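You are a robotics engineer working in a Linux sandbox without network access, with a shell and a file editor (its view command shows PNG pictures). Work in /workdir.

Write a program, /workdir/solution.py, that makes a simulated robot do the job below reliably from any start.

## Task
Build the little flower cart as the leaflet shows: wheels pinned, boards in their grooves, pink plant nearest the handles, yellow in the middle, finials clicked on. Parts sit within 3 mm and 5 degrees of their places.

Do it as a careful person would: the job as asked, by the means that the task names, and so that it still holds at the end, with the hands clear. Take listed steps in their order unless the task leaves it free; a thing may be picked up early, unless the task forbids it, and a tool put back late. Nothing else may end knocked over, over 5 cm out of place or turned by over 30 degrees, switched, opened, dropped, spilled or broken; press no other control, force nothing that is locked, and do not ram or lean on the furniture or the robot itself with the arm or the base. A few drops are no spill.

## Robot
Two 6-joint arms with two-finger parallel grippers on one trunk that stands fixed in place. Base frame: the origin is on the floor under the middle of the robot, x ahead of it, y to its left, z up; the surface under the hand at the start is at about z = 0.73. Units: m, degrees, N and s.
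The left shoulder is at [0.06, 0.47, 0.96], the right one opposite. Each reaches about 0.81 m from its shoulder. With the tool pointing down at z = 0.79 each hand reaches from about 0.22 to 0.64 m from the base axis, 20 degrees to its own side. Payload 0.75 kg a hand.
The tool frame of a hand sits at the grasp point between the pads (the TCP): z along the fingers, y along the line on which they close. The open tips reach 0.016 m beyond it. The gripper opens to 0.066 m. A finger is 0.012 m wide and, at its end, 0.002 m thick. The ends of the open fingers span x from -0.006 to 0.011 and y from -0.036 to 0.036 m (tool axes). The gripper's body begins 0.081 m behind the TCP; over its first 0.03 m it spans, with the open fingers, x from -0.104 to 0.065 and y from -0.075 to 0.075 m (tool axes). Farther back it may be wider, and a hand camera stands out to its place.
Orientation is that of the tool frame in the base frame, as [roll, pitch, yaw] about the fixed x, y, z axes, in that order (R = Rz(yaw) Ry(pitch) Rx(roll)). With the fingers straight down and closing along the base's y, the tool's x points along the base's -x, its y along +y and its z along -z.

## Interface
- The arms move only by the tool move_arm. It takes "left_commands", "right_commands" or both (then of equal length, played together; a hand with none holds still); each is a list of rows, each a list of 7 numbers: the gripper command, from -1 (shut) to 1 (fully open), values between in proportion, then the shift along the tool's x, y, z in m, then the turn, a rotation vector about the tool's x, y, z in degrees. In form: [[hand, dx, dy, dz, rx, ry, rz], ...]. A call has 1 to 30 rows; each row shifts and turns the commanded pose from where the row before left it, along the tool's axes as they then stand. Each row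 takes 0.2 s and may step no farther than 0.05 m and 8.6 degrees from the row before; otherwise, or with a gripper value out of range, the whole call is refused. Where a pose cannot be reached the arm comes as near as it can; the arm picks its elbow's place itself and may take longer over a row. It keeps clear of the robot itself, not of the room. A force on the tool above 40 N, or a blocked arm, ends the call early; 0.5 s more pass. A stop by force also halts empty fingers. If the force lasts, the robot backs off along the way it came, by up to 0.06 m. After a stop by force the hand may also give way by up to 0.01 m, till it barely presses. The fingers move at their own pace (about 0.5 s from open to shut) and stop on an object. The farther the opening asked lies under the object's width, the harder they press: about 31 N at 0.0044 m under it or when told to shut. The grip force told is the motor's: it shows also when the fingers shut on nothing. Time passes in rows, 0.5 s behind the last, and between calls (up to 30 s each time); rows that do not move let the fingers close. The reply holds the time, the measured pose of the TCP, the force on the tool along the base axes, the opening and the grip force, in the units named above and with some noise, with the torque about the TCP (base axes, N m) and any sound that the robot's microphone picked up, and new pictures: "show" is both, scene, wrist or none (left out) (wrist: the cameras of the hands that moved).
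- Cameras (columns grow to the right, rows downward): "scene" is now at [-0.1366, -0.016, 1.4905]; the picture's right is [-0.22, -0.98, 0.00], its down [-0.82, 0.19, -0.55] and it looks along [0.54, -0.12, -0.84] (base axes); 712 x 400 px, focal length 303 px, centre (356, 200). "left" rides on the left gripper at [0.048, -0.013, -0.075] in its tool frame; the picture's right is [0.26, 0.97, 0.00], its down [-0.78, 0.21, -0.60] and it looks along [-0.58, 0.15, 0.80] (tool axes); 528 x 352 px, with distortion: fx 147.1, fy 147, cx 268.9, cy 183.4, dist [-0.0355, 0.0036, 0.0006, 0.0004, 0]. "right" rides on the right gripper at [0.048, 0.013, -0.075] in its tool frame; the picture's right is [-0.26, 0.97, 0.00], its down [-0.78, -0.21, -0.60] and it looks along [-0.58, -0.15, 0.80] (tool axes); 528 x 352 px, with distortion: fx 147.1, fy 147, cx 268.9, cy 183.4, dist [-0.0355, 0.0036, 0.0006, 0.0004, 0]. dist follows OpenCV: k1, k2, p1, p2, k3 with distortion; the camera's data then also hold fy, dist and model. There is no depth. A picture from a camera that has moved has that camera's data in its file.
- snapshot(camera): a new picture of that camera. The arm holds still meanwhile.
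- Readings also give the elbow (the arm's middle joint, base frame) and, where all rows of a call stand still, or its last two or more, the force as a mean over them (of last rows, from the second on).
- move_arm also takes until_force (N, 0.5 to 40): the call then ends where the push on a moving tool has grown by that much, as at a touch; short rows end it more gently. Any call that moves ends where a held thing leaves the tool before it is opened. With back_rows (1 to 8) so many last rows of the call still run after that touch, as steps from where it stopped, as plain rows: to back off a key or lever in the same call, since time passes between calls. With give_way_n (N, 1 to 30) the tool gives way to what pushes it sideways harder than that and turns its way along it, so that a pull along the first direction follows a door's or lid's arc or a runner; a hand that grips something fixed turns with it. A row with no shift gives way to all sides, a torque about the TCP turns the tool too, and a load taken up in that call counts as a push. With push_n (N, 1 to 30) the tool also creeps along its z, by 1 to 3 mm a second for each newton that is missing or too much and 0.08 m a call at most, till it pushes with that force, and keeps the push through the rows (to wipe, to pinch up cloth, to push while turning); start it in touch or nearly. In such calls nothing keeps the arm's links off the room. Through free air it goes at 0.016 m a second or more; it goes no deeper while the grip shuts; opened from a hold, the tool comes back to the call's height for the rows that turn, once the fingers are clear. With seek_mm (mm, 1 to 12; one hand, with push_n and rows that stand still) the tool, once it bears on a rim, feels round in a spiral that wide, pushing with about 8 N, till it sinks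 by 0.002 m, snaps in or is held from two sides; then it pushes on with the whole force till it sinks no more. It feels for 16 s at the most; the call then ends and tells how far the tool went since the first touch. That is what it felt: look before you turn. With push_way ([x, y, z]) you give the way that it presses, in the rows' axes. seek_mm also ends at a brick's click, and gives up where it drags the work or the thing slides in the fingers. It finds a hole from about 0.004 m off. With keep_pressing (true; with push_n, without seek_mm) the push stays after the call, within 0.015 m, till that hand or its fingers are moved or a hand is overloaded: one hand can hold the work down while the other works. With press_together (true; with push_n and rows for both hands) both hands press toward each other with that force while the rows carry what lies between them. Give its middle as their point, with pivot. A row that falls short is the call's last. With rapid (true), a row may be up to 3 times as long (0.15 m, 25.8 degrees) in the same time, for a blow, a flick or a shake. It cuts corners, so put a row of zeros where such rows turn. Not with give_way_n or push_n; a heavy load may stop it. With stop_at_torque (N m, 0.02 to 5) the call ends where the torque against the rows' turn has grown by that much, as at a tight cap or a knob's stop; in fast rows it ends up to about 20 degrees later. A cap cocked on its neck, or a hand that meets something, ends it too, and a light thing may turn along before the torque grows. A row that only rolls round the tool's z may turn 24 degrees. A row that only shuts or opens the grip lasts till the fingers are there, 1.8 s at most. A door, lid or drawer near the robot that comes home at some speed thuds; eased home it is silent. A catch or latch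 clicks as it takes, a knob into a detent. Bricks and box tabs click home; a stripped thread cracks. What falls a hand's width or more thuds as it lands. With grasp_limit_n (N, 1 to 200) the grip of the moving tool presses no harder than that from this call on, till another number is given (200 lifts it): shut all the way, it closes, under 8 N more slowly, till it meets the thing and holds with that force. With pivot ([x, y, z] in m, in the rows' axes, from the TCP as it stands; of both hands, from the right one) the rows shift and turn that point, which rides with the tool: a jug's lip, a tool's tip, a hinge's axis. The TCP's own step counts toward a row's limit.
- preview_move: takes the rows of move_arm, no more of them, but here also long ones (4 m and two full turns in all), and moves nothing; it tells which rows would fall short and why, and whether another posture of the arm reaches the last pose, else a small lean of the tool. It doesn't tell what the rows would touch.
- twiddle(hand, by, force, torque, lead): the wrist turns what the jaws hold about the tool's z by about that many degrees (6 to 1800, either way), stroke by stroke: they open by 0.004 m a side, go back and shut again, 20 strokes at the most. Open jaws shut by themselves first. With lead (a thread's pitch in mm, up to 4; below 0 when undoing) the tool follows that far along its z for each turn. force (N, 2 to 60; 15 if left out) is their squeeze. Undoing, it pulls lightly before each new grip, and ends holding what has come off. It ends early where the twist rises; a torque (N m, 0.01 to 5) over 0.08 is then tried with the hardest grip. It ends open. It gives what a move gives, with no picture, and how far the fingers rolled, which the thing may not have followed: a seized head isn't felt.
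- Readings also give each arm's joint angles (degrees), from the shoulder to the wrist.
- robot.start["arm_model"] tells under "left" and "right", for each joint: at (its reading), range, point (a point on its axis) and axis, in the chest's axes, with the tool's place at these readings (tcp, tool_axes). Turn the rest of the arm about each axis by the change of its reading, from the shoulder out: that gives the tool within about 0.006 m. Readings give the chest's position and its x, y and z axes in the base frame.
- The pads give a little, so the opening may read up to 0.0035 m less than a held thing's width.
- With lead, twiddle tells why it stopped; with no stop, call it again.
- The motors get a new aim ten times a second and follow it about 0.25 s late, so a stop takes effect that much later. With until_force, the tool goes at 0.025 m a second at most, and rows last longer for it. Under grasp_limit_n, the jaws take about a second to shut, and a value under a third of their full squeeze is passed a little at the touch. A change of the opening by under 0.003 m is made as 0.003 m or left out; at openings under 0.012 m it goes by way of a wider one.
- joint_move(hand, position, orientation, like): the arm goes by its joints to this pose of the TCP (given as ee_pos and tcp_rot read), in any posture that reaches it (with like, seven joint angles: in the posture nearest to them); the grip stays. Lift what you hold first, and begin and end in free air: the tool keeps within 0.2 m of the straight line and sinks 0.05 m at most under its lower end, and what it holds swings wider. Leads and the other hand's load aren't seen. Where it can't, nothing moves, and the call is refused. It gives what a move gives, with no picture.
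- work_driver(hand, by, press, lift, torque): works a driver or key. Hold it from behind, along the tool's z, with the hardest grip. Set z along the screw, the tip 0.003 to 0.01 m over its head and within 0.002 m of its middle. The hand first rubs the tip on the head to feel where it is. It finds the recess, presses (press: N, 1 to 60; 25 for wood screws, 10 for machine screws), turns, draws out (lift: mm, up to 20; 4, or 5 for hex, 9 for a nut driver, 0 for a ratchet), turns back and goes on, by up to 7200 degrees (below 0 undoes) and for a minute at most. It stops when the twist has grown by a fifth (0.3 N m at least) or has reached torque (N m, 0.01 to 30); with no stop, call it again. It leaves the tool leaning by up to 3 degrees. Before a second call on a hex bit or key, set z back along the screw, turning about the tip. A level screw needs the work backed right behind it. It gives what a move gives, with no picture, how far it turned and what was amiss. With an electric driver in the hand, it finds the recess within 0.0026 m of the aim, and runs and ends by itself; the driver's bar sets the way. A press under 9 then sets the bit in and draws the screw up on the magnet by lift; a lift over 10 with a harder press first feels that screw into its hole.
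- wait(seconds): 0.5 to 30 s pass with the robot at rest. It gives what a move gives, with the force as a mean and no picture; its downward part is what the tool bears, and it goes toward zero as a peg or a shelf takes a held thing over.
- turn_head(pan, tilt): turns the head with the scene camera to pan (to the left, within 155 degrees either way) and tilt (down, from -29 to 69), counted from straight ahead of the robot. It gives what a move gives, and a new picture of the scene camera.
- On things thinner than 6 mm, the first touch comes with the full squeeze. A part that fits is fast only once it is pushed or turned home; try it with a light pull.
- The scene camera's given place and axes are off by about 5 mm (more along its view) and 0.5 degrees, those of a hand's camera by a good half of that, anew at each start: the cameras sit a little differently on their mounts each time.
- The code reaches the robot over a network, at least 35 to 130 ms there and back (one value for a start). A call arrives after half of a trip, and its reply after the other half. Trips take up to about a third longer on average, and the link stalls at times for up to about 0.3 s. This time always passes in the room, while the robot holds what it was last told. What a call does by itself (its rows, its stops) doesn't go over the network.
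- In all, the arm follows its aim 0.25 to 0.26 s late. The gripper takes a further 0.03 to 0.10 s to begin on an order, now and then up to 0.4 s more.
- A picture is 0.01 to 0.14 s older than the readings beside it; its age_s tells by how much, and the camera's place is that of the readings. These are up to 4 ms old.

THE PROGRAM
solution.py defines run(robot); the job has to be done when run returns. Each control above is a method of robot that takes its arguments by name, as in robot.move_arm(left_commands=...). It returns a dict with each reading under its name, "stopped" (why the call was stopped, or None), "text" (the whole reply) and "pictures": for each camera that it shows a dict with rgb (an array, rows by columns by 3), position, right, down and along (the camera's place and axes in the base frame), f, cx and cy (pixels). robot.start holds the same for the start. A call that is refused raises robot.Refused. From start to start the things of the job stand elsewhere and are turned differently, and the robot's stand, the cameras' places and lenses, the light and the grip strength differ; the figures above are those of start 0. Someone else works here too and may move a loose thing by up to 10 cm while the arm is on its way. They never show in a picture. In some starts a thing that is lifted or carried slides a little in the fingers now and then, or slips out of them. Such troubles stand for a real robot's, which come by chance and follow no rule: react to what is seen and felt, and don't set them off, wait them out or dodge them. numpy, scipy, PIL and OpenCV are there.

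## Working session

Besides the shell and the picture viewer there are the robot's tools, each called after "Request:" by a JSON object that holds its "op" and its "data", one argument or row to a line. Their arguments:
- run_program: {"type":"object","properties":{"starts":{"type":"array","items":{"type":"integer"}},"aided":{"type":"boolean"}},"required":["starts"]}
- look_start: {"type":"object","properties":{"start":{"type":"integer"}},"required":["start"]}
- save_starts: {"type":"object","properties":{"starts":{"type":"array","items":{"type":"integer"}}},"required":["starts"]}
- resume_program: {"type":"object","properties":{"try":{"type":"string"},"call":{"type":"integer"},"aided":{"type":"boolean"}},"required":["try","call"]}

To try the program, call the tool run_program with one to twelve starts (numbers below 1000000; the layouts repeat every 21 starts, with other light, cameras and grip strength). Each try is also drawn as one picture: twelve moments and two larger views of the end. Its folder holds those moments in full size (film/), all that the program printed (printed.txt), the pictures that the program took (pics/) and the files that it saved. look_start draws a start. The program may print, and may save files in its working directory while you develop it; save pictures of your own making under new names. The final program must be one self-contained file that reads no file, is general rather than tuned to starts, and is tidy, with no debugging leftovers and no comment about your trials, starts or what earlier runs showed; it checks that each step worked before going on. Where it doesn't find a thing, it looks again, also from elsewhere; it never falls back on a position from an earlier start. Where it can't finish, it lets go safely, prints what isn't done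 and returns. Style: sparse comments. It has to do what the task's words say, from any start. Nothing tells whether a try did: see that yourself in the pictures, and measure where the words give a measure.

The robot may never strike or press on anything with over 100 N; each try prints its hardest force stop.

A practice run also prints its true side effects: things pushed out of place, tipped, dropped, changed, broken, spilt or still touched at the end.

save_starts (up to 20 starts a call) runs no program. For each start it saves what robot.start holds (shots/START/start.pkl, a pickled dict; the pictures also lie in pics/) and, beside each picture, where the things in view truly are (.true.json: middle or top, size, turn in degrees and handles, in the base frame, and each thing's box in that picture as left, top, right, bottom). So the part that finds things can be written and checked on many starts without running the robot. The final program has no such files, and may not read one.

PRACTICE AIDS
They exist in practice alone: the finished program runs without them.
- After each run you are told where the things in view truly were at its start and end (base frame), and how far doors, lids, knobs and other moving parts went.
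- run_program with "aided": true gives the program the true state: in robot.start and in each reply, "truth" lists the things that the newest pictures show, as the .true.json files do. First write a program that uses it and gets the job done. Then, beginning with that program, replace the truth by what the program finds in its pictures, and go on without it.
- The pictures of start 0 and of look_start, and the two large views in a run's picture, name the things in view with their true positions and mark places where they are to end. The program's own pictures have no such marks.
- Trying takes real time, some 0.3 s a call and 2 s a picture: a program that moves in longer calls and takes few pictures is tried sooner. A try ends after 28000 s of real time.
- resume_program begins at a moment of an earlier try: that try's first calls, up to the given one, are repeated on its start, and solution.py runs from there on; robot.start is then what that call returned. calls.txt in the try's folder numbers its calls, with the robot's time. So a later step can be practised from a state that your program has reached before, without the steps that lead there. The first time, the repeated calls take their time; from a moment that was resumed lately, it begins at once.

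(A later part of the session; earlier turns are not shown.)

```bash
cd /workdir && cat dev/45_search.py dev/50_arm.py
```

```text
# ---------------------------------------------------------------- reading one picture

def unlike(seen, expected):
    """From 0 to 1, how little two log colours agree."""
    d = seen - expected
    light, tint = d.mean(-1), expected.std(-1) * 1.73
    return 1 - np.exp(-0.5 * (((d * d).sum(-1) - 3 * light ** 2) / (0.06 + 0.15 * tint) ** 2 + (light / 0.3) ** 2))


def on_bench(points):
    return (abs(points[..., 0] - 0.54) < 0.34) & (abs(points[..., 1] - 0.07) < 0.58)


def resting(shape, R, height=TABLE):
    return pose((0, 0, height - (shape.hull @ R.T)[:, 2].min()), R)


def lattice(xs, ys):
    return np.stack(np.meshgrid(xs, ys), -1).reshape(-1, 2)


class Sight:
    """A picture compared with the model of the world."""

    def __init__(self, world, camera, view):
        self.world, self.camera, self.view = world, camera, view

    def log(self):
        pixels = lattice(*(np.arange(5, n, 10) for n in self.view.size))
        far, colour, _, _ = self.cast(pixels)
        bare = pixels[(colour == GREY) & on_bench(self.eye() + self.rays(pixels) * far[:, None])]
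        return np.log(self.view.rgb * self.balance(bare) + 25).astype(np.float32)

    def balance(self, bare):
        """A smooth gain that turns the bare table grey."""
        def terms(pixels):
            u, v = ((pixels - bare.mean(0)) / self.view.size[0] * 4).T
            return np.c_[np.ones_like(u), np.tanh(u), np.tanh(v), np.tanh(u * u)]

        if len(bare) < 60:
            return self.camera.gain
        gains, A = np.log(COLOURS[GREY] / (self.view.sample(self.view.rgb, bare) + 1)), terms(bare)
        k = np.r_[[np.median(gains, 0)], np.zeros((3, 3))]
        self.camera.gain = np.exp(k[0])
        for _ in range(4):
            w = np.exp(-((gains - A @ k) ** 2).sum(1) / 0.06)
            k = np.linalg.solve((A.T * w) @ A + np.diag([1e-3, 1, 1, 1]) * (0.02 * w.sum() + 1), (A.T * w) @ gains)
        return np.exp(terms(lattice(*map(np.arange, self.view.size))) @ k).reshape(self.view.rgb.shape)

    def eye(self):
        return self.camera.pose()[:3, 3]

    def rays(self, pixels):
        return self.view.rays(pixels) @ self.camera.pose()[:3, :3].T

    def cast(self, pixels, without=()):
        return cast(self.world.bodies(without), self.eye(), self.rays(pixels))

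    def trace(self, thing):
        things, camera = self.world.solids(), self.camera
        J = np.r_[camera.jacobian(), thing.jacobian()]
        noise = np.diag(np.r_[sigmas(0.05, 0.04), sigmas(0.12, 0.06 + 0.003 / thing.shape.radius)] ** 2)
        riders = [i for i, t in enumerate(things) if camera.parent and t.rides_on(camera.parent)]
        fit = Fit(self.view, camera.pose(), self.world.bodies(), things.index(thing), J @ self.world.P @ J.T + noise, riders)
        return fit, J, noise

    def fit(self, thing):
        """Fits the thing's edges and, if enough of them are found, corrects the world by them."""
        fit, J, noise = self.trace(thing)
        fit.run(2500)
        fit.good = fit.seen > min(3 + 2 * fit.vague, 30) and fit.match > min(0.38 + 0.02 * fit.vague, 0.55)
        if fit.good:
            self.world.correct(J, noise, fit.y, fit.after)
        return fit

    def presence(self, thing):
        """From -1 (its place looks empty) to 1 (it looks as it should); 0 also if that cannot be seen."""
        points = put(inv(self.camera.pose()) @ thing.pose(), thing.shape.hull)
        if (points[:, 2] < 0.01).all():
            return 0.0
        uv = np.clip(self.view.project(points[points[:, 2] > 0.01]), 1, self.view.size - 2)
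        pixels = lattice(*np.linspace(uv.min(0), uv.max(0), 30).T)
        _, colour, normal, which = self.cast(pixels)
        k = which == self.world.solids().index(thing)
        if not k.any():
            return 0.0
        there, gone = shade(colour[k], normal[k]), shade(*self.cast(pixels[k], [thing])[1:3])
        seen = self.view.sample(self.log, pixels[k])
        plain = seen.mean(1) > np.log(60)
        room = (unlike(there, gone) * plain).sum() + 4 * 900 / (np.ptp(uv, axis=0).prod() + 1)
        return ((unlike(seen, gone) - unlike(seen, there)) * plain).sum() / room


class Search:
    """Looks in a picture for what the known bodies do not explain."""

    def __init__(self, sight):
        self.view, self.log, self.eye, self.rays = sight.view, sight.log, sight.eye(), sight.rays
        size = tuple(int(n) for n in self.view.size)
        pixels = lattice(*(np.arange(0.5, n, 2) for n in size))
        far, colour, normal, _ = sight.cast(pixels)
        maps = far, on_bench(self.eye + self.rays(pixels) * far[:, None]), shade(colour, normal)
        self.far, self.bench, expected = (
            cv2.resize(x.reshape(size[1] // 2, size[0] // 2, -1).astype(np.float32), size, interpolation=cv2.INTER_NEAREST)
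            for x in maps)
        shadows = expected - 0.35, *(np.roll(expected, by, (0, 1)) for by in ((2, 0), (-2, 0), (0, 2), (0, -2)))
        self.odd = np.min([unlike(self.log, x) for x in (expected, *shadows)], 0)

    def at_height(self, pixel, z):
        ray = self.rays(pixel)
        return self.eye + ray * (z - self.eye[2]) / min(ray[2], -0.05)

    def seeds(self, colours, radius, count):
        """Pixels at the middle of unexplained patches of these colours and about this size."""
        self.hued = np.maximum(self.odd - np.min([unlike(self.log, shade(c, 0.6 * EZ)) for c in colours], 0), 0).astype(np.float32)
        reach = self.view.f[0] * radius / np.percentile(self.far[self.bench > 0], 30)
        near, wide = (cv2.GaussianBlur(self.hued, (0, 0), max(1.0, reach / 3) * k) for k in (1, 2.5))
        blobs, seeds = (near - (1.5 if radius < 0.03 else 0.5) * wide) * self.bench, []
        while len(seeds) < count and blobs.max() > 0.01:
            v, u = np.unravel_index(blobs.argmax(), blobs.shape)
            seeds.append(np.array([u, v], float))
            cv2.circle(blobs, (int(u), int(v)), int(reach * 0.8) + 3, 0, -1)
        return seeds

    def rate(self, parts, R, pixel, span):
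        """Slides a picture of the parts, turned by R, about a pixel. Returns the best (quality, pixel, pose)."""
        shape = parts[0][0]
        T = resting(shape, R)
        centre = put(T, shape.centre)
        middle = self.at_height(pixel, centre[2])
        size = min(self.view.f[0] * shape.radius / np.linalg.norm(middle - self.eye), 150)
        stride = max(size / 16, 0.7)
        grid = lattice(*[np.arange(-22, 23) * stride] * 2)
        placed = shifted(T, middle - centre)
        depth, colour, normal, which = cast([(s, placed @ U) for s, U in parts], self.eye, self.rays(pixel + grid))
        mask = (which >= 0).reshape(45, 45).astype(np.uint8)
        gap, band = (2 * int(px / stride + 0.7) + 1 for px in (0.8 + size / 30, 2.8 + size / 7))
        ring = cv2.dilate(mask, np.ones((band, band))) > cv2.dilate(mask, np.ones((gap, gap)))
        inner, outer = (k[::len(k) // n + 1] for k, n in ((np.flatnonzero(mask), 250), (np.flatnonzero(ring), 100)))
        if not len(inner) or not len(outer):
            return -1.0, pixel, placed
        shifts = pixel + lattice(*[np.linspace(-1, 1, 11) * (span * size + 1)] * 2)
        at, sample = shifts[:, None] + grid[inner], self.view.sample
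        shown = (sample(self.far, at) > depth[inner] - 0.01) & ((at > 0) & (at < self.view.size - 1)).all(-1)
        gain = sample(self.odd, at) - unlike(sample(self.log, at), shade(colour[inner], normal[inner]))
        quality = (gain * shown).sum(1) / np.maximum(shown.sum(1), 0.6 * len(inner))
        around = shifts[:, None] + grid[outer]
        quality -= (0.3 * sample(self.odd, around) + 0.4 * sample(self.hued, around)).mean(1) * ring.sum() / mask.sum()
        best = quality.argmax()
        return quality[best], shifts[best], shifted(T, self.at_height(shifts[best], centre[2]) - centre)

    def find(self, parts, rests, near=None):
        """Likely poses of the parts on the table, as (quality, pose), the best first.

        `rests` holds (orientation, period of its heading in degrees); the first part carries the others.
        """
        found, radius = [], parts[0][0].radius
        colours = {int(c) for shape, _ in parts for c in shape.colour} - {DARK, WHITE} or {WHITE}
        for seed in self.seeds(colours, radius, 6 if radius > 0.1 else 10):
            if near is not None and np.linalg.norm(self.at_height(seed, near[2]) - near) > 0.04 + radius:
                continue
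            turns = [rz(yaw) @ R for R, period in rests for yaw in range(0, period, 15)]
            quality, pixel, T = max((self.rate(parts, R, seed, 0.5) for R in turns), key=lambda r: r[0])
            for step in (8, 4) if quality > -0.1 else ():
                quality, pixel, T = max((self.rate(parts, rz(yaw) @ T[:3, :3], pixel, step / 50)
                                         for yaw in (0, -step, step)), key=lambda r: r[0])
            if quality > 0 and on_bench(T[:3, 3]):
                found.append((quality, T))
        return sorted(found, key=lambda r: -r[0])


# ---------------------------------------------------------------- the arms

UPPER, FORE, HAND, KINK = np.hypot(0.3, 0.06), 0.3, 0.1997, np.arctan2(0.06, 0.3) / DEG
LOWEST, HIGHEST = np.array([[-150, -90, 27, -120, 14, -168], [150, 64, 165, 120, 118, 168]])
LEVER = np.array([9, 9, 6, 3.5, 3.5, 1.5]) * MM
PAD = np.array([3.4, 0, 16]) * MM


class Trouble(Exception):
    """A step did not work out; it may be tried anew."""


class Halted(Trouble):
    """The robot ended a move early."""


def chain(shoulder, q):
    """Each joint's axis and place, and the tool's pose."""
    A = rz(q[0])
    elbow = shoulder + A @ ry(q[1] + KINK)[:, 2] * UPPER
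    B = A @ ry(q[1] + q[2] - 90)
    wrist = elbow + B[:, 0] * FORE
    C = B @ rx(q[3]) @ ry(q[4])
    axes = np.array([EZ, A[:, 1], A[:, 1], B[:, 0], C[:, 1], C[:, 0]])
    return axes, np.array([shoulder, shoulder, elbow, wrist, wrist, wrist]), pose(wrist + C[:, 0] * HAND, C @ rx(q[5]) @ ry(90))


def solve(shoulder, T):
    """The joint angles for poses of the tool, with the wrist bent downward; NaN where it is too far."""
    x, y, z, p = np.moveaxis(T[..., :3, :], -1, 0)
    w = p - z * HAND - shoulder
    d = np.linalg.norm(w, axis=-1)
    d = np.where((d > 0.1) & (d < UPPER + FORE), d, np.nan)
    lean = np.arccos(w[..., 2] / d) - np.arccos((UPPER ** 2 + d * d - FORE ** 2) / (2 * UPPER * d))
    bend = np.arccos((d * d - UPPER ** 2 - FORE ** 2) / (2 * UPPER * FORE))
    side = unit(cross(EZ, w))
    ahead = cross(side, EZ) * np.sin(lean + bend)[..., None] + EZ * np.cos(lean + bend)[..., None]
    zs, zu, za, ya, xa = ((a * b).sum(-1) for a, b in ((z, side), (z, cross(ahead, side)), (z, ahead), (y, ahead), (x, ahead)))
    return np.stack([np.arctan2(w[..., 1], w[..., 0]), lean - KINK * DEG, bend + KINK * DEG,
                     np.arctan2(zs, -zu), np.arccos(np.clip(za, -1, 1)), np.arctan2(ya, -xa)], -1) / DEG


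def told_pose(reply, side):
    return pose(reply[side + '_ee_pos'], Rotation.from_euler('xyz', reply[side + '_tcp_rot'], degrees=True).as_matrix())


class Servo:
    """How far the joints stay behind their orders, from weight and friction; refined with every free move."""

    def __init__(self):
        self.k, self.P = np.zeros(13), np.diag([0.05] * 12 + [0.02]) ** 2

    def weigh(self, sigma):
        self.k[12] = self.P[12] = self.P[:, 12] = 0
        self.P[12, 12] = sigma ** 2

    def terms(self, q, way):
        axes, places, T = chain(np.zeros(3), q)
        arm = -cross(axes, places[3] + 0.06 * T[:3, 2] - places)[:, 2]
        upper = 0.55 * np.hypot(*places[2, :2]) * np.sign(q[1] + KINK) * np.eye(6)[1]
        give = np.array([0, -1.92, -1.5, -7.2, -4.4, 0]) + way * (0, 1.19, 0, 0, 0, 0)
        newton = -cross(axes, T[:3, 3] - places)[:, 2] * give / 13
        return give * (arm + upper) + way * (0.15, 0.13, 0.41, 0.14, 0.19, 0.2), np.c_[np.eye(6), np.diag(way), newton]

    def lag(self, q, way):
        usual, H = self.terms(q, way)
        return usual + H @ self.k

    def learn(self, q, way, lag):
        axes, places, T = chain(np.zeros(3), q)
        scatter = np.linalg.solve(np.c_[cross(axes, T[:3, 3] - places), axes].T, np.diag(sigmas(0.35, 0.15))) / DEG
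        H, surprise = self.terms(q, way)[1], lag - self.lag(q, way)
        self.P[:6, :6] += np.eye(6) * 0.006 ** 2
        S = H @ self.P @ H.T + scatter @ scatter.T + np.diag(np.where(abs(way) < 1, 1, 0.03) ** 2)
        K = np.linalg.solve(S, H @ self.P).T
        if surprise @ np.linalg.solve(S, surprise) < 40:
            self.k, self.P = self.k + K @ surprise, self.P - K @ S @ K.T


class Arm:
    """An arm whose true posture is its reading plus estimated offsets."""

    DRIFT = sigmas(1.0, 0.3)

    def __init__(self, world, robot, side):
        self.world, self.robot, self.side = world, robot, side
        s = 1 if side == 'left' else -1
        self.signs = np.array([-s, 1, 1, -s, 1, -s])
        self.shoulder = np.array([0.06, s * 0.47, 0.96])
        self.offsets, self.drift = np.zeros(6), np.zeros(6)
        self.k_offsets, self.k_drift = world.allot(np.array([1.0, 1.0, 1.2, 3, 3, 3]) * DEG), world.allot(self.DRIFT)
        axes = [[s * 0.2566, -0.7755, -0.5769], [0.9665, s * 0.2049, s * 0.1544], [0, -0.5972, 0.8021]]
        self.mount = pose((0.048, -s * 0.013, -0.075), Rotation.from_matrix(axes).as_matrix())
        self.camera = Thing(world, side, None, self, self.mount, sigmas(2.5, 0.4))
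        self.palm = Thing(world, 'palm', PALM, self, pose())
        self.fingers = [Thing(world, 'finger', shape, self, pose()) for shape in FINGERS]
        self.load = self.grasp = self.q = self.command = None
        self.grip, self.view = 1.0, View(robot.start['pictures'][side])
        self.servo, self.way = Servo(), np.zeros(6)
        self.read(robot.start)
        world.arms.append(self)

    def read(self, reply):
        self.reply, self.gap = reply, reply[self.side + '_finger_gap']
        for s, finger in zip((-1, 1), self.fingers):
            finger.T = pose((0, s * self.gap / 2, 0))
        self.stands_at(told_pose(reply, self.side), np.delete(reply[self.side + '_joint angles'], 2) * self.signs)

    def stands_at(self, T, roughly=None):
        q = solve(self.shoulder, T)
        if roughly is not None and not abs(q - roughly).max() < 5:
            q = roughly
        kept = 1 if self.q is None else np.exp(-np.linalg.norm((q - self.q) * LEVER) / 0.4)
        P, k = self.world.P, self.k_drift
        P[k] *= kept
        P[:, k] *= kept
        P[k, k] += np.diag(self.DRIFT ** 2) * (1 - kept ** 2)
        self.q, self.drift, self.known = q, self.drift * kept, None

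    def amend(self, d):
        self.offsets = self.offsets + d[self.k_offsets] / DEG
        self.drift, self.known = self.drift + d[self.k_drift], None

    def posture(self):
        return self.q + self.offsets

    def tool(self, posture):
        return nudged(chain(self.shoulder, posture)[2], self.drift)

    def pose(self):
        if self.known is None:
            self.known = self.tool(self.posture())
        return self.known

    def jacobian(self):
        axes, places, T = chain(self.shoulder, self.posture())
        J = np.zeros((6, World.SIZE))
        J[:, self.k_offsets] = np.c_[cross(axes, T[:3, 3] - places), axes].T
        J[:, self.k_drift] = np.eye(6)
        return J

    def postures(self, tools):
        """The postures for true poses of the tool."""
        T = tools.copy()
        T[..., :3, :3], T[..., :3, 3] = turn(-self.drift[3:]) @ T[..., :3, :3], T[..., :3, 3] - self.drift[:3]
        return solve(self.shoulder, T)

    def reach(self, T):
        q = self.postures(T)
        return q if ((q > LOWEST - 5) & (q < HIGHEST + 5)).all() else None

    def strain(self, tools):
        """How awkward poses of the tool are; infinite if out of reach."""
        q = self.postures(tools)
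        over = np.maximum(LOWEST + (10, 10, 16, 50, 22, 25) - q, q - HIGHEST + (10, 8, 10, 50, 15, 25))
        cost = np.maximum(0, over) ** 2 @ (0.01, 0.01, 0.004, 0.0004, 0.003, 0.002) + (q[..., 5] / 200) ** 2
        return np.where(((q > LOWEST) & (q < HIGHEST)).all(-1), cost + 3 * (1 + tools[..., 2, 2]), np.inf)

    def links(self, posture):
        _, places, _ = chain(self.shoulder, posture)
        return [(LINK, pose(a, frame(b - a))) for a, b in (places[1:3], places[2:4])]

    def heed(self, reply):
        for arm in self.world.arms:
            arm.read(reply)
        if reply['stopped']:
            self.command = None
            raise Halted(f'{self.side} arm: {reply["stopped"]}')

    def order(self, command):
        self.command, T = command, chain(self.shoulder, command)[2]
        self.heed(self.robot.joint_move(hand=self.side, position=T[:3, 3].tolist(),
                                        orientation=Rotation.from_matrix(T[:3, :3]).as_euler('xyz', degrees=True).tolist(),
                                        like=np.insert(command * self.signs, 2, 0).tolist()))

    def relax(self):
        """Orders the arm to where it is, so that it neither presses nor creeps."""
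        self.way = np.zeros(6)
        self.order(self.q + self.servo.lag(self.q, self.way))

    def step(self, posture, free=True):
        """A short move to a true posture. Friction is taken up first in the joints that turn back."""
        target = posture - self.offsets
        way = np.clip((target - self.q) * LEVER / 0.0003, -1, 1)
        if (abs(way - self.way) * (0, 1, 0.5, 0, 0, 0)).max() > 0.8:
            self.order(self.q + self.servo.lag(self.q, way * (0, 0.75, 0.5, 0, 0, 0)))
        self.way = way
        self.order(target + self.servo.lag(target, way))
        if free:
            self.servo.learn(target, way, self.command - self.q)

    def follow(self, postures):
        """A long move through true postures, one a row."""
        if self.command is None:
            self.relax()
        targets, rows = np.array(postures) - self.offsets, []
        ways = np.clip(np.diff([self.q, *targets], axis=0) * LEVER / 0.0003, -1, 1)
        A = chain(self.shoulder, self.command)[2]
        for target, way in zip([self.q, *targets[:-1]], [ways[0], *ways[:-1]]):
            d = offset(A, chain(self.shoulder, target + self.servo.lag(target, way))[2])
            n = int(max(np.linalg.norm(d[:3]) / 0.048, np.linalg.norm(d[3:]) / DEG / 8.3)) + 1
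            steps = [inv(nudged(A, d * i / n)) @ nudged(A, d * (i + 1) / n) for i in range(n)]
            rows += [[self.grip, *step[:3, 3].tolist(), *(rotvec(step) / DEG).tolist()] for step in steps]
            A, self.way = nudged(A, d), way
        for i in range(0, len(rows), 30):
            self.heed(self.robot.move_arm(**{self.side + '_commands': rows[i:i + 30]}))
        self.step(postures[-1])

    def glide(self, T, stride=0.012, free=True):
        """Goes straight to a true pose of the tool, in steps."""
        A = self.pose()
        d = offset(A, T)
        n = int(max(np.linalg.norm(d[:3]), 0.15 * np.linalg.norm(d[3:])) / stride) + 1
        postures = [self.reach(nudged(A, d * (i + 1) / n)) for i in range(n)]
        if any(q is None for q in postures):
            raise Trouble(f'the {self.side} arm cannot reach so far')
        for q in postures:
            self.step(q, free)

    def miss(self, T, points):
        """How far points on the tool are from where they would be at the pose T."""
        return put(T, points) - put(self.pose(), points)

    def check_hold(self):
        if self.gap < min(self.grasp.width - 0.005, self.grasp.width / 2) or self.gap < self.grasp.width - 0.008:
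            part, self.load = self.load, None
            part.parent = part.T = None
            self.servo.weigh(0.02)
            raise Trouble(f'the {part.name} slipped out')

    def jaws(self, gap, **options):
        self.grip = float(np.clip(gap / 0.033 - 1, -1, 1))
        self.heed(self.robot.move_arm(**{self.side + '_commands': [[self.grip, 0, 0, 0, 0, 0, 0]]}, **options))
```

```bash
cd /workdir && cat dev/55_plan.py
```

```text
# ---------------------------------------------------------------- keeping clear of things

def beads(xs, ys, zs, r):
    """Balls (x, y, z, r) that line the faces of a box given in mm."""
    grids = [np.linspace(lo + r, hi - r, int((hi - lo - 2 * r) / (1.6 * r)) + 2) for lo, hi in (xs, ys, zs)]
    points = np.array(list(itertools.product(*grids)))
    skin = ((points == points.min(0)) | (points == points.max(0))).any(1)
    return np.c_[points[skin], np.full(skin.sum(), r + 5)] * MM


def skin(shape, step, r):
    points = np.r_[shape.hull, shape.outline(EX, step)[0], shape.outline(EY, step)[0]]
    points = points[np.unique(np.round(points / step * 2), axis=0, return_index=True)[1]]
    return np.c_[points, np.full(len(points), r)]


def finger_beads(shape):
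    tip = skin(Shape(shape.solids[:1]), 0.005, 0)
    tip[:, 3] = 0.001 + 0.05 * (PAD[2] - tip[:, 2])
    return np.r_[tip, skin(Shape([Block(BLACK, (-40, -24, 27, *ys), (-81, -24, 27, *ys)) for ys in
                                  [np.sign(shape.centre[1]) * np.array([6, 27])]]), 0.012, 0.005)]


FINGER_BEADS = [finger_beads(shape) for shape in FINGERS]
PALM_BEADS = np.concatenate([beads(*sides, 11) for sides in PALM_BOXES] + [[(0, 0, z * MM, 0.046) for z in (-135, -165, -195)]])
OUTPOSTS = np.array([(3, -33, 16), (3, 33, 16), (0, -58, -45), (0, 58, -45), (0, -75, -90), (0, 75, -90), (-104, 0, -110),
                     (-70, 0, -135), (65, 0, -85), (-42, 0, -200), (42, 0, -200), (0, -42, -200), (0, 42, -200)]) * MM


def hand_beads(gap, load=None):
    """Balls that cover a hand opened so far, and its load (shape, pose in the tool)."""
    balls = [PALM_BEADS] + [b + (0, s * gap / 2, 0, 0) for s, b in zip((-1, 1), FINGER_BEADS)]
    if load:
        balls.append(skin(load[0], max(0.006, load[0].radius / 12), 0.001))
        balls[-1][:, :3] = put(load[1], balls[-1][:, :3])
    return np.concatenate(balls)


def gaps(bodies, points, radii):
    """The distance (up to 3 cm) from each ball to the bodies."""
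    least = np.full(len(points), 0.03) + radii
    low, high = points.min(0) - least.max(), points.max(0) + least.max()
    for shape, T in bodies:
        centre = put(T, shape.centre)
        if np.linalg.norm(centre - np.clip(centre, low, high)) < shape.radius:
            local = put(inv(T), points)
            k = np.flatnonzero(np.maximum(shape.low - local, local - shape.high).max(1) < least)
            least[k] = np.minimum(least[k], shape.distance(local[k]))
    return least - radii


class Room:
    """What one arm has to keep clear of."""

    def __init__(self, arm, without=(), more=(), alone=False):
        self.arm, world = arm, arm.world
        without = [arm, *without, *(world.arms if alone else ())]
        self.bodies = [(t.shape, t.pose()) for t in world.solids() if not any(map(t.rides_on, without))]
        self.bodies += [*more, (BEYOND, pose()), *(() if alone else world.links(arm))]

    def clearance(self, postures, balls):
        points, radii = [], []
        for q in postures:
            _, places, T = chain(self.arm.shoulder, q)
            points += [put(T, balls[:, :3]), np.linspace(places[2], places[3], 8)]
            radii += [balls[:, 3], np.full(8, 0.05)]
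        points, radii = np.concatenate(points), np.concatenate(radii)
        return min((points[:, 2] - radii).min() - TABLE, gaps(self.bodies, points, radii).min())

    def between(self, a, b):
        n = int(max(np.linalg.norm((b - a) * LEVER) / 0.02, abs(b - a).max() / 6.5)) + 1
        return list(np.linspace(a, b, n + 1)[1:])

    def raised(self, q):
        """Postures like q with the hand backed off, higher up or drawn in."""
        _, places, T = chain(self.arm.shoulder, q)
        inward = unit((self.arm.shoulder - places[3]) * (1, 1, 0))
        shifts = [EZ * up + inward * back for up, back in ((0.05, 0), (0.05, 0.03), (0.11, 0.03), (0.11, 0.09), (0.18, 0.08), (0.22, 0.18))]
        for by in shifts + [-0.05 * T[:3, 2], 0.08 * inward]:
            p = solve(self.arm.shoulder, shifted(T, by))
            if p[2] > LOWEST[2] - 5:
                yield np.clip(np.r_[p[:3], q[3:] if abs(p[3] - q[3]) > 40 else p[3:]], LOWEST - 5, HIGHEST + 5)

    def route(self, goal, balls, effort):
        """Postures from here to the goal that keep well clear, or None. Trees are grown from both ends till they meet."""
        ends, rng = (self.arm.posture(), goal), np.random.default_rng(0)
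        gap = [self.clearance([q], balls) for q in ends]

        def far(a, b):
            return np.linalg.norm((a - b) * LEVER)

        def free(a, b):
            steps = self.between(a, b)
            return all(self.clearance([q], balls) > min(0.02, *(g - 0.002 + 0.08 * far(q, end) for end, g in zip(ends, gap)))
                       for _, q in sorted(enumerate(steps), key=lambda step: (step[0] * 0.618 + 0.5) % 1))

        trees = [[[end]] + [[end, q] for q in self.raised(end) if free(end, q)] for end in ends]
        pairs = sorted(itertools.product(*trees), key=lambda pair: sum(map(far, pair[0] + pair[1][:0:-1], pair[0][1:] + pair[1][::-1])))
        for i in range(effort):
            for out, back in pairs:
                if free(out[-1], back[-1]):
                    way, postures = out + back[::-1], []
                    while len(way) > 1:
                        k = next(k for k in range(len(way) - 1, 0, -1) if k == 1 or free(way[0], way[k]))
                        postures, way = postures + self.between(way[0], way[k]), way[k:]
                    return postures
            mine, others, pairs = trees[i % 2], trees[1 - i % 2], []
            twig = mine[int(len(mine) * rng.random() ** 0.6)]
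            q = twig[-1] + rng.random() * (rng.normal(size=6) * (12, 12, 18, 20, 18, 30) + (0, -10, 5, 0, 0, 0) + 0.2 * (ends[1 - i % 2] - twig[-1]))
            q = np.clip(q, LOWEST, HIGHEST)
            if chain(self.arm.shoulder, q)[1][3, 0] > 0.1 and free(twig[-1], q):
                mine.append(twig + [q])
                pairs = [(mine[-1], min(others, key=lambda other: far(other[-1], q)))[::1 - 2 * (i % 2)]]
        return None


# ---------------------------------------------------------------- ways to hold the parts

def pinch(point, closing, approach, depth):
    """The tool's pose with its fingertips `depth` mm beyond a point."""
    y, z = unit(closing), unit(approach)
    R = np.stack([cross(y, z), y, z], 1)
    return pose((np.array(point) + z * depth) * MM - R @ PAD, R)


class Grasp:
    """T is the tool's pose on the part. With skew, the fingers come at a slant and the part rights itself in them."""

    def __init__(self, T, width, spare, cost=0.0, skew=0):
        self.held, self.width, self.opening, self.skew = T, width * MM, min(width + spare, 66) * MM, skew
        self.T = T @ pose(PAD) @ pose(R=rx(skew)) @ pose(-PAD)
        self.cost = cost + (skew / 14) ** 2


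class Kind:
    """A sort of part: how it can lie, its grasps, the turns that leave it the same, and the points that go in first."""

    def __init__(self, shape, rests, grasps=(), turns=(np.eye(3),), tips=()):
        self.shape, self.rests, self.grasps, self.tips = shape, rests, grasps, np.multiply(tips, MM)
        for g in grasps:
            points = put(inv(g.held), skin(shape, 0.008, 0)[:, :3])
            g.back = PAD[2] + 0.012 - points[np.linalg.norm(points[:, :2], axis=1) < 0.025, 2].min(initial=-0.012)
        self.turns, self.costs = np.array([pose(R=R) for R in turns]), np.array([g.cost for g in grasps])
        taking, holding, self.backing = (np.reshape(poses, (-1, 1, 4, 4)) for poses in (
            [g.T for g in grasps], [g.held for g in grasps], [pose((0, 0, -g.back)) for g in grasps]))
        self.taking, self.holding = self.turns @ taking, self.turns @ holding


def leaning(point, width, spare, depth, tilts, cost=0.0, skews=(0,), turned=np.eye(3), blind=0.25):
    """Pinches from above; `blind` is the cost of a tilt that puts the camera right over the part."""
    return [Grasp(pinch(point, turned @ EY, turned @ ry(tilt) @ -EZ, depth), width, spare, cost + blind * max(1 - abs(tilt - 30) / 35, 0), skew)
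            for tilt in tilts for skew in skews]


ROUND, HALF, UPRIGHT = [rz(a) for a in range(0, 360, 10)], [rz(0), rz(180)], np.eye(3)
TILTS = (0, 15, -15, 30, -30, 42, -42, 55, -55)
ANY_TILT = [*range(-64, 65, 8), *(s * tilt for tilt in range(72, 150, 10) for s in (1, -1))]
SKEWS = (0, 8, -8, 14, -14, 20, -20, 26, -26)


def board_kind(shape, places):
    grasps = [g for x in places for g in leaning((x, 0, 12), 6, 18, 4, TILTS[:7], (x / 60) ** 2)]
    return Kind(shape, [(rx(90), 180), (UPRIGHT, 180)], grasps, HALF, [(s * shape.high[0] / MM, 0, -19) for s in (-1, 1)])


KINDS = {
    'wheel rack': Kind(WHEEL_RACK, [(UPRIGHT, 360)]),
    'board rack': Kind(BOARD_RACK, [(UPRIGHT, 360)]),
    'chassis': Kind(CHASSIS, [(UPRIGHT, 360)], [g for x in (-26.5, 26.5) for a in (90, -90)
                                                for g in leaning((x, 0, 60), 17, 18, 1, TILTS[:7], turned=rz(a))]),
    'wheel': Kind(WHEEL, [(rx(12), 360), (rx(90), 180)], [Grasp(pinch((33, 0, 0), EZ, -EX, 2.5), 8, 18, skew=s) for s in SKEWS],
                  ROUND + [R @ rx(180) for R in ROUND], [(0, 0, -11), (0, 0, 11)]),
    'linch pin': Kind(PIN, [(ry(90), 360), (rx(180), 1)], leaning((0, 0, 9), 12, 10, 2, ANY_TILT, blind=2), ROUND, [(0, 0, -19)]),
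    'side board': board_kind(SIDE_BOARD, (0, 25, -25)),
    'tail board': board_kind(TAIL_BOARD, (0,)),
    'pole': Kind(POLE, [(UPRIGHT, 1), (ry(90), 360)],
                 leaning((0, 0, 110), 10, 18, 4, TILTS) + leaning((0, 0, 80), 10, 14, 2, ANY_TILT, 1), ROUND, [(0, 0, 0)]),
    'canopy': Kind(CANOPY, [(UPRIGHT, 180)], [g for x in (0, 25, -25, 45, -45)
                                              for g in leaning((x, 0, 43), 18, 20, 1.5, TILTS[:7], (x / 50) ** 2, SKEWS)],
                   HALF, [(-109, 0, 33), (109, 0, 33)]),
    'finial': Kind(FINIAL, [(ry(81), 360), (UPRIGHT, 1)], leaning((0, 0, 3), 18, 12, 3, ANY_TILT), ROUND, [(0, 0, -12)]),
    **{name + ' plant': Kind(shape, [(UPRIGHT, 1), (ry(79), 360)], leaning((0, 0, 38), 46, 20, 2, TILTS), ROUND, [(0, 0, 0)])
       for name, shape in PLANTS.items()}}


class Slot:
    """A part's place on the chassis (mm). It goes in against the direction `out`, by `depth` from the first touch,
    and finds its way in from `play` off; on its way there it keeps `clear` above that."""

    def __init__(self, name, place, depth, play, clear=12, R=UPRIGHT, out=EZ):
        self.name, self.T, self.out = name, pose(np.multiply(place, MM), R), out
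        self.depth, self.play, self.clear, self.part = depth * MM, play * MM, clear * MM, None


def leaflet_steps():
    sides = (-1, 1)
    return [*(Slot('wheel', (40, s * 62.2, 39), 40.8, 3, 8, rx(90), s * EY) for s in sides),
            *(Slot('linch pin', (40, s * 80.8, 45), 19, 0.5) for s in sides),
            Slot('tail board', (-90, 0, 75), 34, 0.4, R=rz(90)),
            *(Slot('side board', (0, s * 42, 75), 34, 0.4) for s in sides),
            *(Slot(name + ' plant', (x, 0, 56), 8, 1.8, 45) for name, x in zip(PLANTS, (-53, 0, 53))),
            *(Slot('pole', (s * 109, 0, 56), 24, 1.5, 30) for s in sides),
            Slot('canopy', (0, 0, 153), 24, 1.8),
            *(Slot('finial', (s * 109, 0, 214), 8, 1.4) for s in sides)]


# ---------------------------------------------------------------- choosing arm and grasp

class Site:
    """A pose at which a part is taken or put; `out` is the shift that takes it clear of there."""

    def __init__(self, part, T, out, taking=False, slot=None):
        self.part, self.T, self.out, self.slot = part, T, out, slot
        self.tools = T @ (part.kind.taking if taking else part.kind.holding)
        self.stops = np.array([self.tools, self.tools @ part.kind.backing, pose(out) @ self.tools])
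        self.costs, self.checked = {}, set()

    def cost(self, arm):
        """For each grasp and turn; what the hand would hit counts only once it is checked."""
        if arm not in self.costs:
            self.costs[arm] = np.full(self.tools.shape[:2], np.inf)
            down = self.tools[..., 2, 2] < -0.35
            self.costs[arm][down] = arm.strain(self.stops[:, down]).mean(0)
        return self.costs[arm]

    def check(self, arm, g, turn):
        if (arm, g, turn) in self.checked:
            return True
        self.checked.add((arm, g, turn))
        part, grasp = self.part, self.part.kind.grasps[g]
        at, backed, lifted = arm.postures(self.stops[:, g, turn])
        itself = [] if part.shape is CHASSIS else [(part.shape, self.T)]
        gap = min(Room(arm, [part], itself, True).clearance(np.linspace(at, backed, 3), hand_beads(grasp.opening)),
                  Room(arm, [part], (), True).clearance(np.linspace(at, lifted, 4)[1:], hand_beads(grasp.width)))
        self.costs[arm][g, turn] += np.inf if gap < -0.001 else (max(0.004 - gap, 0) / 0.003) ** 2
        return False


class InHand(Site):
    def __init__(self, arm):
        self.part, self.holder = arm.load, arm

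    def cost(self, arm):
        return np.array([[0 if arm is self.holder and g is arm.grasp else np.inf] for g in self.part.kind.grasps])

    def check(self, arm, g, turn):
        return True


class Move:
    """The cheapest way for an arm to bring a part from one site to another."""

    def __init__(self, arm, source, target):
        self.arm, self.source, self.target, self.part = arm, source, target, source.part
        kind, tables = self.part.kind, (source.cost(arm), target.cost(arm))
        costs = kind.costs + tables[0].min(1) + tables[1].min(1)
        self.g = costs.argmin()
        self.cost, self.grasp, self.picks = costs[self.g], kind.grasps[self.g], [t[self.g].argmin() for t in tables]
        self.turns = kind.turns[self.picks]

    def checked(self):
        return all(site.check(self.arm, self.g, turn) for site, turn in zip((self.source, self.target), self.picks))


def cheapest(arms, routes, limit=40):
    """The moves of the best among routes (extra cost, [(source, target), ...]), or None."""
    heap = sorted((extra, i) for i, (extra, _) in enumerate(routes))
    while heap:
        bound, i = heapq.heappop(heap)
        moves = [min((Move(arm, *leg) for arm in arms), key=lambda m: m.cost) for leg in routes[i][1]]
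        cost = routes[i][0] + sum(m.cost for m in moves)
        if cost <= bound + 1e-9 and all(m.checked() for m in moves):
            return moves
        if cost < limit:
            heapq.heappush(heap, (cost, i))
    return None


def viewpoints(arm, target, near, far):
    """Poses of the tool whose camera shows a point past the fingers, with the directions of view and the distances."""
    rng, n = np.random.default_rng(2), 6000
    R = Rotation.from_euler('ZYZ', rng.random((n, 3)) * (360, 75, 360) + (0, 105, 0), degrees=True).as_matrix()
    down, distance = rng.uniform(5, 62, n) * DEG, rng.uniform(near, far, n)
    ray = unit(np.c_[-np.sin(down), rng.uniform(-0.6, 0.6, n) * down, np.cos(down)])
    tools = np.tile(np.eye(4), (n, 1, 1))
    tools[:, :3, :3] = R
    tools[:, :3, 3] = target - np.einsum('nij,nj->ni', R, arm.mount[:3, 3] + ray * distance[:, None])
    return tools, np.einsum('nij,nj->ni', R, ray), distance
```

```bash
cd /workdir && cat dev/60_eyes.py dev/65_fit.py
```

```text
# ---------------------------------------------------------------- finding and watching the parts

ON_TABLE = sigmas((10, 10, 0.1), (0.05, 0.05, 5))
RACKED = {'wheel rack': [(name, (x, y, z), R) for y in (-30, 30) for name, x, z, R in
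                         (('wheel', -45, 52, rx(90)), ('pole', 65, 6, UPRIGHT), ('linch pin', 15, 27, UPRIGHT))],
          'board rack': [(name, (0, y, 25), UPRIGHT) for name, y in (('side board', -50), ('side board', 0), ('tail board', 50))]}


class Part(Thing):
    def __init__(self, world, name):
        self.kind, self.inspected = KINDS[name], False
        super().__init__(world, name, self.kind.shape)

    def middle(self):
        return put(self.pose(), self.shape.centre)

    def level(self):
        """Takes it as standing flat on the table again."""
        d = np.r_[0, 0, TABLE - self.T[2, 3], cross(self.T[:3, 2], EZ)]
        self.set(None, nudged(self.T, d), ON_TABLE / 10)

    def lift(self):
        """The shift that takes it out of its rack or off the table."""
        return EZ * (0.02 + (self.parent.shape.high[2] + TABLE - put(self.pose(), self.shape.hull)[:, 2].min() if self.parent else 0))


class Eyes:
    def __init__(self, robot):
        self.robot, self.world = robot, World()
        world = self.world
        self.arms = [Arm(world, robot, side) for side in ('left', 'right')]
        self.head = Thing(world, 'scene')
        Thing(world, 'plinth', PLINTH, T=pose((0, 0, TABLE)))
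        self.leaflet = Thing(world, 'leaflet', LEAFLET, T=pose((0.76, 0.1, TABLE)))
        self.racks = [Part(world, name) for name in RACKED]
        self.parts = [Part(world, name) for name in ('canopy', 'chassis', *(c + ' plant' for c in PLANTS), 'finial', 'finial')]
        self.canopy, self.cart = self.parts[:2]
        for rack in self.racks:
            for name, place, R in RACKED[rack.name]:
                self.parts.append(Part(world, name))
                self.parts[-1].set(rack, pose(np.multiply(place, MM), R), sigmas((0.7, 0.7, 0.3), 1))

    def other(self, arm):
        return self.arms[arm is self.arms[0]]

    def loose(self):
        return [p for p in self.racks + self.parts if p.parent is None]

    def route(self, arm, posture, more=(), effort=1500):
        load = arm.load and (arm.load.shape, arm.load.T)
        return None if posture is None else Room(arm, more=more).route(posture, hand_beads(arm.gap, load), effort)

    def go(self, arm, posture, more=()):
        way = self.route(arm, posture, more)
        if way is None:
            raise Trouble(f'no free way for the {arm.side} arm')
        arm.follow(way)

    def park(self, arm, more=()):
        posture = arm.reach(pose(arm.shoulder * (1, 1.17, 1) + (0.24, 0, 0.09), ry(180)))
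        if abs(posture - arm.posture()).max() > 5:
            self.go(arm, posture, more)

    def sight(self, arm=None):
        camera = arm.camera if arm else self.head
        if arm:
            reply = self.robot.wait(seconds=0.5)
            for each in self.arms:
                each.read(reply)
        view = View(self.robot.snapshot(camera=camera.name)['pictures'][camera.name])
        if camera.T is None:
            camera.set(None, view.told, sigmas(5, 0.5))
        return Sight(self.world, camera, view)

    def look(self, arm, count=2):
        """A picture from a hand, with the camera's place set right by the fingers and the large things in it."""
        sight = self.sight(arm)
        for finger in () if arm.load else arm.fingers:
            sight.fit(finger)
        marks = [(sight.trace(p)[0].seen, i, p) for i, p in enumerate(self.loose()) if p.found() and p.shape.radius > 0.09]
        sight.anchors = [p for seen, _, p in sorted(marks, reverse=True)[:count] if seen > 15 and sight.fit(p).good]
        return sight

    def find(self, part, sight, near=None):
        """Searches a picture for a part on the table."""
        riders = [(p.shape, p.T) for p in self.parts if p.parent is part]
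        part.parent, part.T, part.inspected = None, None, False
        found = Search(sight).find([(part.shape, pose())] + riders, part.kind.rests, near)
        for quality, T in found[:2]:
            trials = []
            for U in (T, T @ pose(R=rz(180)))[:1 + (part is self.cart)]:
                part.set(None, U, ON_TABLE)
                trials.append((sight.trace(part)[0].run(1000).score, U))
            part.set(None, max(trials, key=lambda trial: trial[0])[1], ON_TABLE)
            if part.shape.radius < 0.05:
                part.loosen(sigmas(0, (0, 0, 15)))
            if (sight.fit(part).good or sight.camera is self.head) and sight.presence(part) + quality > 0.25:
                part.inspected = sight.camera is not self.head
                return True
        part.T = None
        return False

    def overview(self):
        """Checks from the head that the loose things are where they were, and searches for the others."""
        for arm in self.arms:
            self.park(arm)
        sight = self.sight()
        for part in self.loose():
            if part.found() and sight.presence(part) < -0.1:
                part.T = None
        for part in self.loose():
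            if not part.found():
                self.find(part, sight)
        return sight

    def views(self, arm, target, near, far, room, cost):
        """Postures with a free view of a point: the best for each of eight sides."""
        tools, ways, distance = viewpoints(arm, target, near, far)
        cost = cost(ways) + arm.strain(tools) * 0.4 + distance / 0.03
        k = np.flatnonzero(cost < np.inf)
        points = np.einsum('nij,mj->nmi', tools[k, :3], np.c_[OUTPOSTS, np.ones(len(OUTPOSTS))]).reshape(-1, 3)
        gap = np.minimum(gaps(room.bodies, points, 0), points[:, 2] - TABLE).reshape(len(k), -1).min(1)
        k = k[gap > 0.022]
        sides, balls, found = np.arctan2(ways[k, 1], ways[k, 0]) // (np.pi / 4), hand_beads(arm.gap), []
        for side in np.unique(sides):
            for i in sorted(k[sides == side], key=cost.take)[:25]:
                free = cast(room.bodies, target - ways[i] * distance[i], ways[i:i + 1])[0][0] > distance[i] - 0.03
                if free and room.clearance([arm.postures(tools[i])], balls) > 0.015:
                    found.append((cost[i], arm.postures(tools[i])))
                    break
        return sorted(found, key=lambda view: view[0])

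    def peer(self, point, arms=None, near=0.14, far=0.3):
        """A look at a point from above, with the hand that gets there best."""
        views = [(cost, i, posture) for i, arm in enumerate(self.arms) if arm in (arms or self.arms) and not arm.load
                 for cost, posture in self.views(arm, point, near, far, Room(arm, alone=True), lambda ways: 6 * ways[:, 2])]
        if not views:
            raise Trouble('no hand gets a view')
        _, i, posture = min(views, key=lambda view: view[0])
        self.park(self.arms[1 - i])
        self.go(self.arms[i], posture)
        return self.look(self.arms[i], 4)

    def foresee(self, arm, posture, things, measure):
        """What a measure of doubt would come to after a picture of the things from this posture."""
        world, kept = self.world, (arm.q, arm.drift, self.world.P.copy(), None)
        arm.stands_at(chain(arm.shoulder, posture - arm.offsets)[2])
        for thing in things:
            fit, J, noise = Sight(world, arm.camera, arm.view).trace(thing)
            world.correct(J, noise, np.zeros(12), fit.foreseen())
        doubt = measure()
        arm.q, arm.drift, world.P, arm.known = kept
        return doubt

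    def survey(self):
        slab = [(Shape([box(UNKNOWN, (200, 900), (-600, 600), (730, 900))]), pose())]
        for arm in self.arms:
            self.park(arm, slab)
        self.robot.turn_head(pan=0, tilt=42)
        self.leaflet.T = None
        sight = self.overview()
        found = Search(sight).find([(Shape([box(WHITE, (0, 3), (-210, 210), (0, 60))]), pose()), (LEAFLET, pose())], [(UPRIGHT, 1)])
        found = [T for _, T in found if T[0, 3] > 0.68] + [pose((0.75, 0.1, TABLE))]
        self.leaflet.set(None, found[0], sigmas((15, 25, 0.1), (0.05, 2, 2)))
        sight.fit(self.leaflet)
        for arm, rack in zip(self.arms, self.racks[::-1]):
            for thing, near in ((self.cart, 0.24), (rack, 0.2), (rack, 0.14)):
                if thing.found():
                    sight = self.peer(thing.middle(), [arm], near)
                    for part in sight.anchors:
                        part.inspected = True
                    for part in self.parts:
                        if part.found() and part.shape.radius < 0.09 and sight.trace(part)[0].seen > 8 and sight.fit(part).good:
                            part.inspected |= part.name != 'finial' and sight.presence(part) > 0.2

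    def inspect(self, part):
        """Makes sure of a part from close by; searches the table if it is not there."""
        if part.inspected and part.found():
            return
        if part.parent:
            self.inspect(part.parent)
            part.loosen(sigmas(1.5, 2))
            sight = self.peer(part.middle())
            part.inspected = sight.fit(part).good and sight.presence(part) > 0.1
            if part.inspected:
                return
            part.parent = part.T = None
        for attempt in range(3):
            if not part.found():
                self.overview()
            if part.found():
                place = part.middle()
                if self.find(part, self.peer(place, near=0.13 + part.shape.radius * 0.6), place):
                    return
        for y, x in itertools.product((-0.15, -0.33, 0.05, 0.25, 0.45), (0.33, 0.5, 0.66)):
            if self.find(part, self.peer(np.array([x, y, TABLE]), near=0.2)):
                return
        raise Trouble(f'the {part.name} is not to be seen')


# ---------------------------------------------------------------- putting a part into its place

class Fitting:
    """Brings the part that an arm holds into its slot. Places are told as shifts of the part's tips from home."""

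    def __init__(self, job, arm, slot, spin):
        self.job, self.arm, self.slot, self.part, self.cart = job, arm, slot, arm.load, job.cart
        self.base = job.canopy if slot.name == 'finial' else job.cart
        self.home = slot.T @ spin
        if self.base is not job.cart:
            self.home = pose((np.sign(self.base.T[0, 0] * slot.T[0, 3]) * 0.109, 0, 0.061), self.base.T[:3, :3].T) @ spin
        self.out, self.tips, self.cameras = slot.out, put(self.home, self.part.kind.tips), [arm]
        self.shifts = self.locate()

    def locate(self):
        return put(inv(self.base.pose()) @ self.part.pose(), self.part.kind.tips) - self.tips

    def across(self, shifts):
        return np.linalg.norm(shifts - (shifts @ self.out)[..., None] * self.out, axis=-1)

    def tool(self, shifts):
        shifts, span, middle = np.broadcast_to(shifts, self.tips.shape), self.tips[-1] - self.tips[0], self.tips.mean(0)
        d = np.r_[shifts.mean(0), cross(span, shifts[-1] - shifts[0]) / max(span @ span, 1e-9)]
        return self.base.pose() @ nudged(pose(middle), d) @ pose(-middle) @ self.home @ inv(self.part.T)

    def doubt(self):
        T, spread, out = self.part.pose(), self.part.doubt(self.base), self.base.pose()[:3, :3] @ self.out
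        tips = [(np.eye(3) - 0.6 * np.outer(out, out)) @ carried(T, pose(p))[:3] for p in put(T, self.part.kind.tips)]
        return np.sqrt(np.mean([np.trace(M @ spread @ M.T) for M in tips]))

    def watch(self):
        """Brings the free hand to where its camera tells most."""
        job, arm, other = self.job, self.arm, self.job.other(self.arm)
        tools = [self.tool(self.out * h) for h in (self.slot.depth, 0)] + [self.tool(0) @ pose((0, 0, -arm.grasp.back))]
        moving = [(t.shape, T @ t.T) for t in (arm.palm, *arm.fingers) for T in tools]
        moving += [link for T in tools if arm.reach(T) is not None for link in arm.links(arm.reach(T))]
        target = put(self.base.pose(), self.tips.mean(0) + self.out * (self.slot.depth + 0.008))
        views = job.views(other, target, 0.1, 0.3, Room(other, more=moving), lambda ways: -2 * ways[:, 2])
        rated = [(job.foresee(other, q, (self.base, self.part), self.doubt) / 0.0001 + cost / 6, i) for i, (cost, q) in enumerate(views)]
        for _, i in sorted(rated):
            way = job.route(other, views[i][1], moving, 60)
            if way:
                other.follow(way)
                self.cameras.append(other)
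                return

    def measure(self, touched=False):
        """Looks at the part and the cart. A touch may have shifted or tipped the cart and turned the part in the fingers."""
        self.cart.loosen(sigmas((2.5, 2.5, 0.5), (1.5, 0.7, 1.2)) if touched else ON_TABLE / 20)
        if touched:
            self.part.loosen(sigmas((0.5, 0.05, 0.5), (0.5, 2, 0.5)), PAD)
        seen = set()
        for arm in self.cameras:
            sight = self.job.sight(arm)
            seen |= {thing for thing in dict.fromkeys((self.cart, self.base, self.part)) if sight.fit(thing).good}
        self.shifts = self.locate()
        if touched:
            self.cart.level()
        self.arm.check_hold()
        if self.base not in seen:
            raise Trouble('the cart is not where it was')

    def gates(self):
        """For each stage of the way in: the tips' shifts at the first touch, and the tips that touch."""
        mouth = np.tile(self.out * self.slot.depth, (len(self.tips), 1))
        if 'board' not in self.slot.name:
            return [(mouth, np.ones(len(mouth), bool))]
        along, lead = unit(self.tips[1] - self.tips[0]), 0.008 * self.out
        return [(mouth + 0.001 * along + [0 * lead, lead], np.array([True, False])),
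                (mouth - 0.0004 * along - [lead, 0 * lead], np.array([False, True]))]

    def enter(self, mouth, leading):
        """Taps the leading tips at the opening, farther and farther off the aim, till they go in."""
        arm, slot = self.arm, self.slot
        for attempt in range(24):
            aside = rz(137.5 * attempt)[:2, 0] * slot.play * 0.6 * np.sqrt(attempt % 12)
            goal = mouth + np.outer(leading, frame(self.out)[:, :2] @ aside)
            arm.glide(self.tool(goal + self.out * 0.004))
            self.measure()
            for again in range(6):
                for height in (0.004, 0.0027, 0.0014)[again == 0:]:
                    arm.glide(self.tool(goal + self.out * height))
                if self.across(self.locate() - goal)[leading].max() < max(slot.play / 2.5, 0.0003) * (1 + again / 4):
                    break
            for height in (-0.001, -0.004):
                arm.glide(self.tool(goal + self.out * height), free=False)
            self.measure(True)
            if ((self.shifts - mouth) @ self.out)[leading].max() < -0.002 and self.across(self.shifts - mouth)[leading].max() < 0.004:
                return
        raise Trouble(f'the {slot.name} does not go in')

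    def push_home(self):
        slack, end = (0.0008, -0.0007) if self.slot.name == 'wheel' else (0.0018, 0.0004)
        for _ in range(8):
            height = (self.shifts @ self.out).max()
            if height < slack:
                return
            self.arm.glide(self.tool(self.out * max(height - 0.022, end)), 0.005, False)
            self.measure(True)
        raise Trouble(f'the {self.slot.name} sticks')

    def release(self):
        job, part = self.job, self.part
        axial = (self.shifts @ self.out).mean() if self.slot.name == 'wheel' else 0
        part.set(self.base, shifted(self.home, self.out * axial), sigmas(0.8, 1.5))
        self.slot.part = part
        job.let_go(self.arm)
        self.cart.loosen(ON_TABLE / 5)
        for arm in self.cameras:
            sight = job.look(arm)
            sight.fit(part)
            sight.presence(part)
        self.shifts = self.locate()
        job.park(job.other(self.arm))

    def run(self):
        self.part.loosen(sigmas((1, 0.05, 1), (0.3, 3, 0.3)), PAD)
        self.cart.loosen(ON_TABLE / 5)
        self.job.look(self.arm).fit(self.part)
        if self.doubt() > self.slot.play / 2.5:
            self.watch()
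        self.measure()
        try:
            for gate in self.gates():
                self.enter(*gate)
            self.push_home()
        except Trouble:
            self.arm.glide(self.tool(self.out * (self.slot.depth + self.slot.clear)), 0.005, False)
            raise
        self.release()
```

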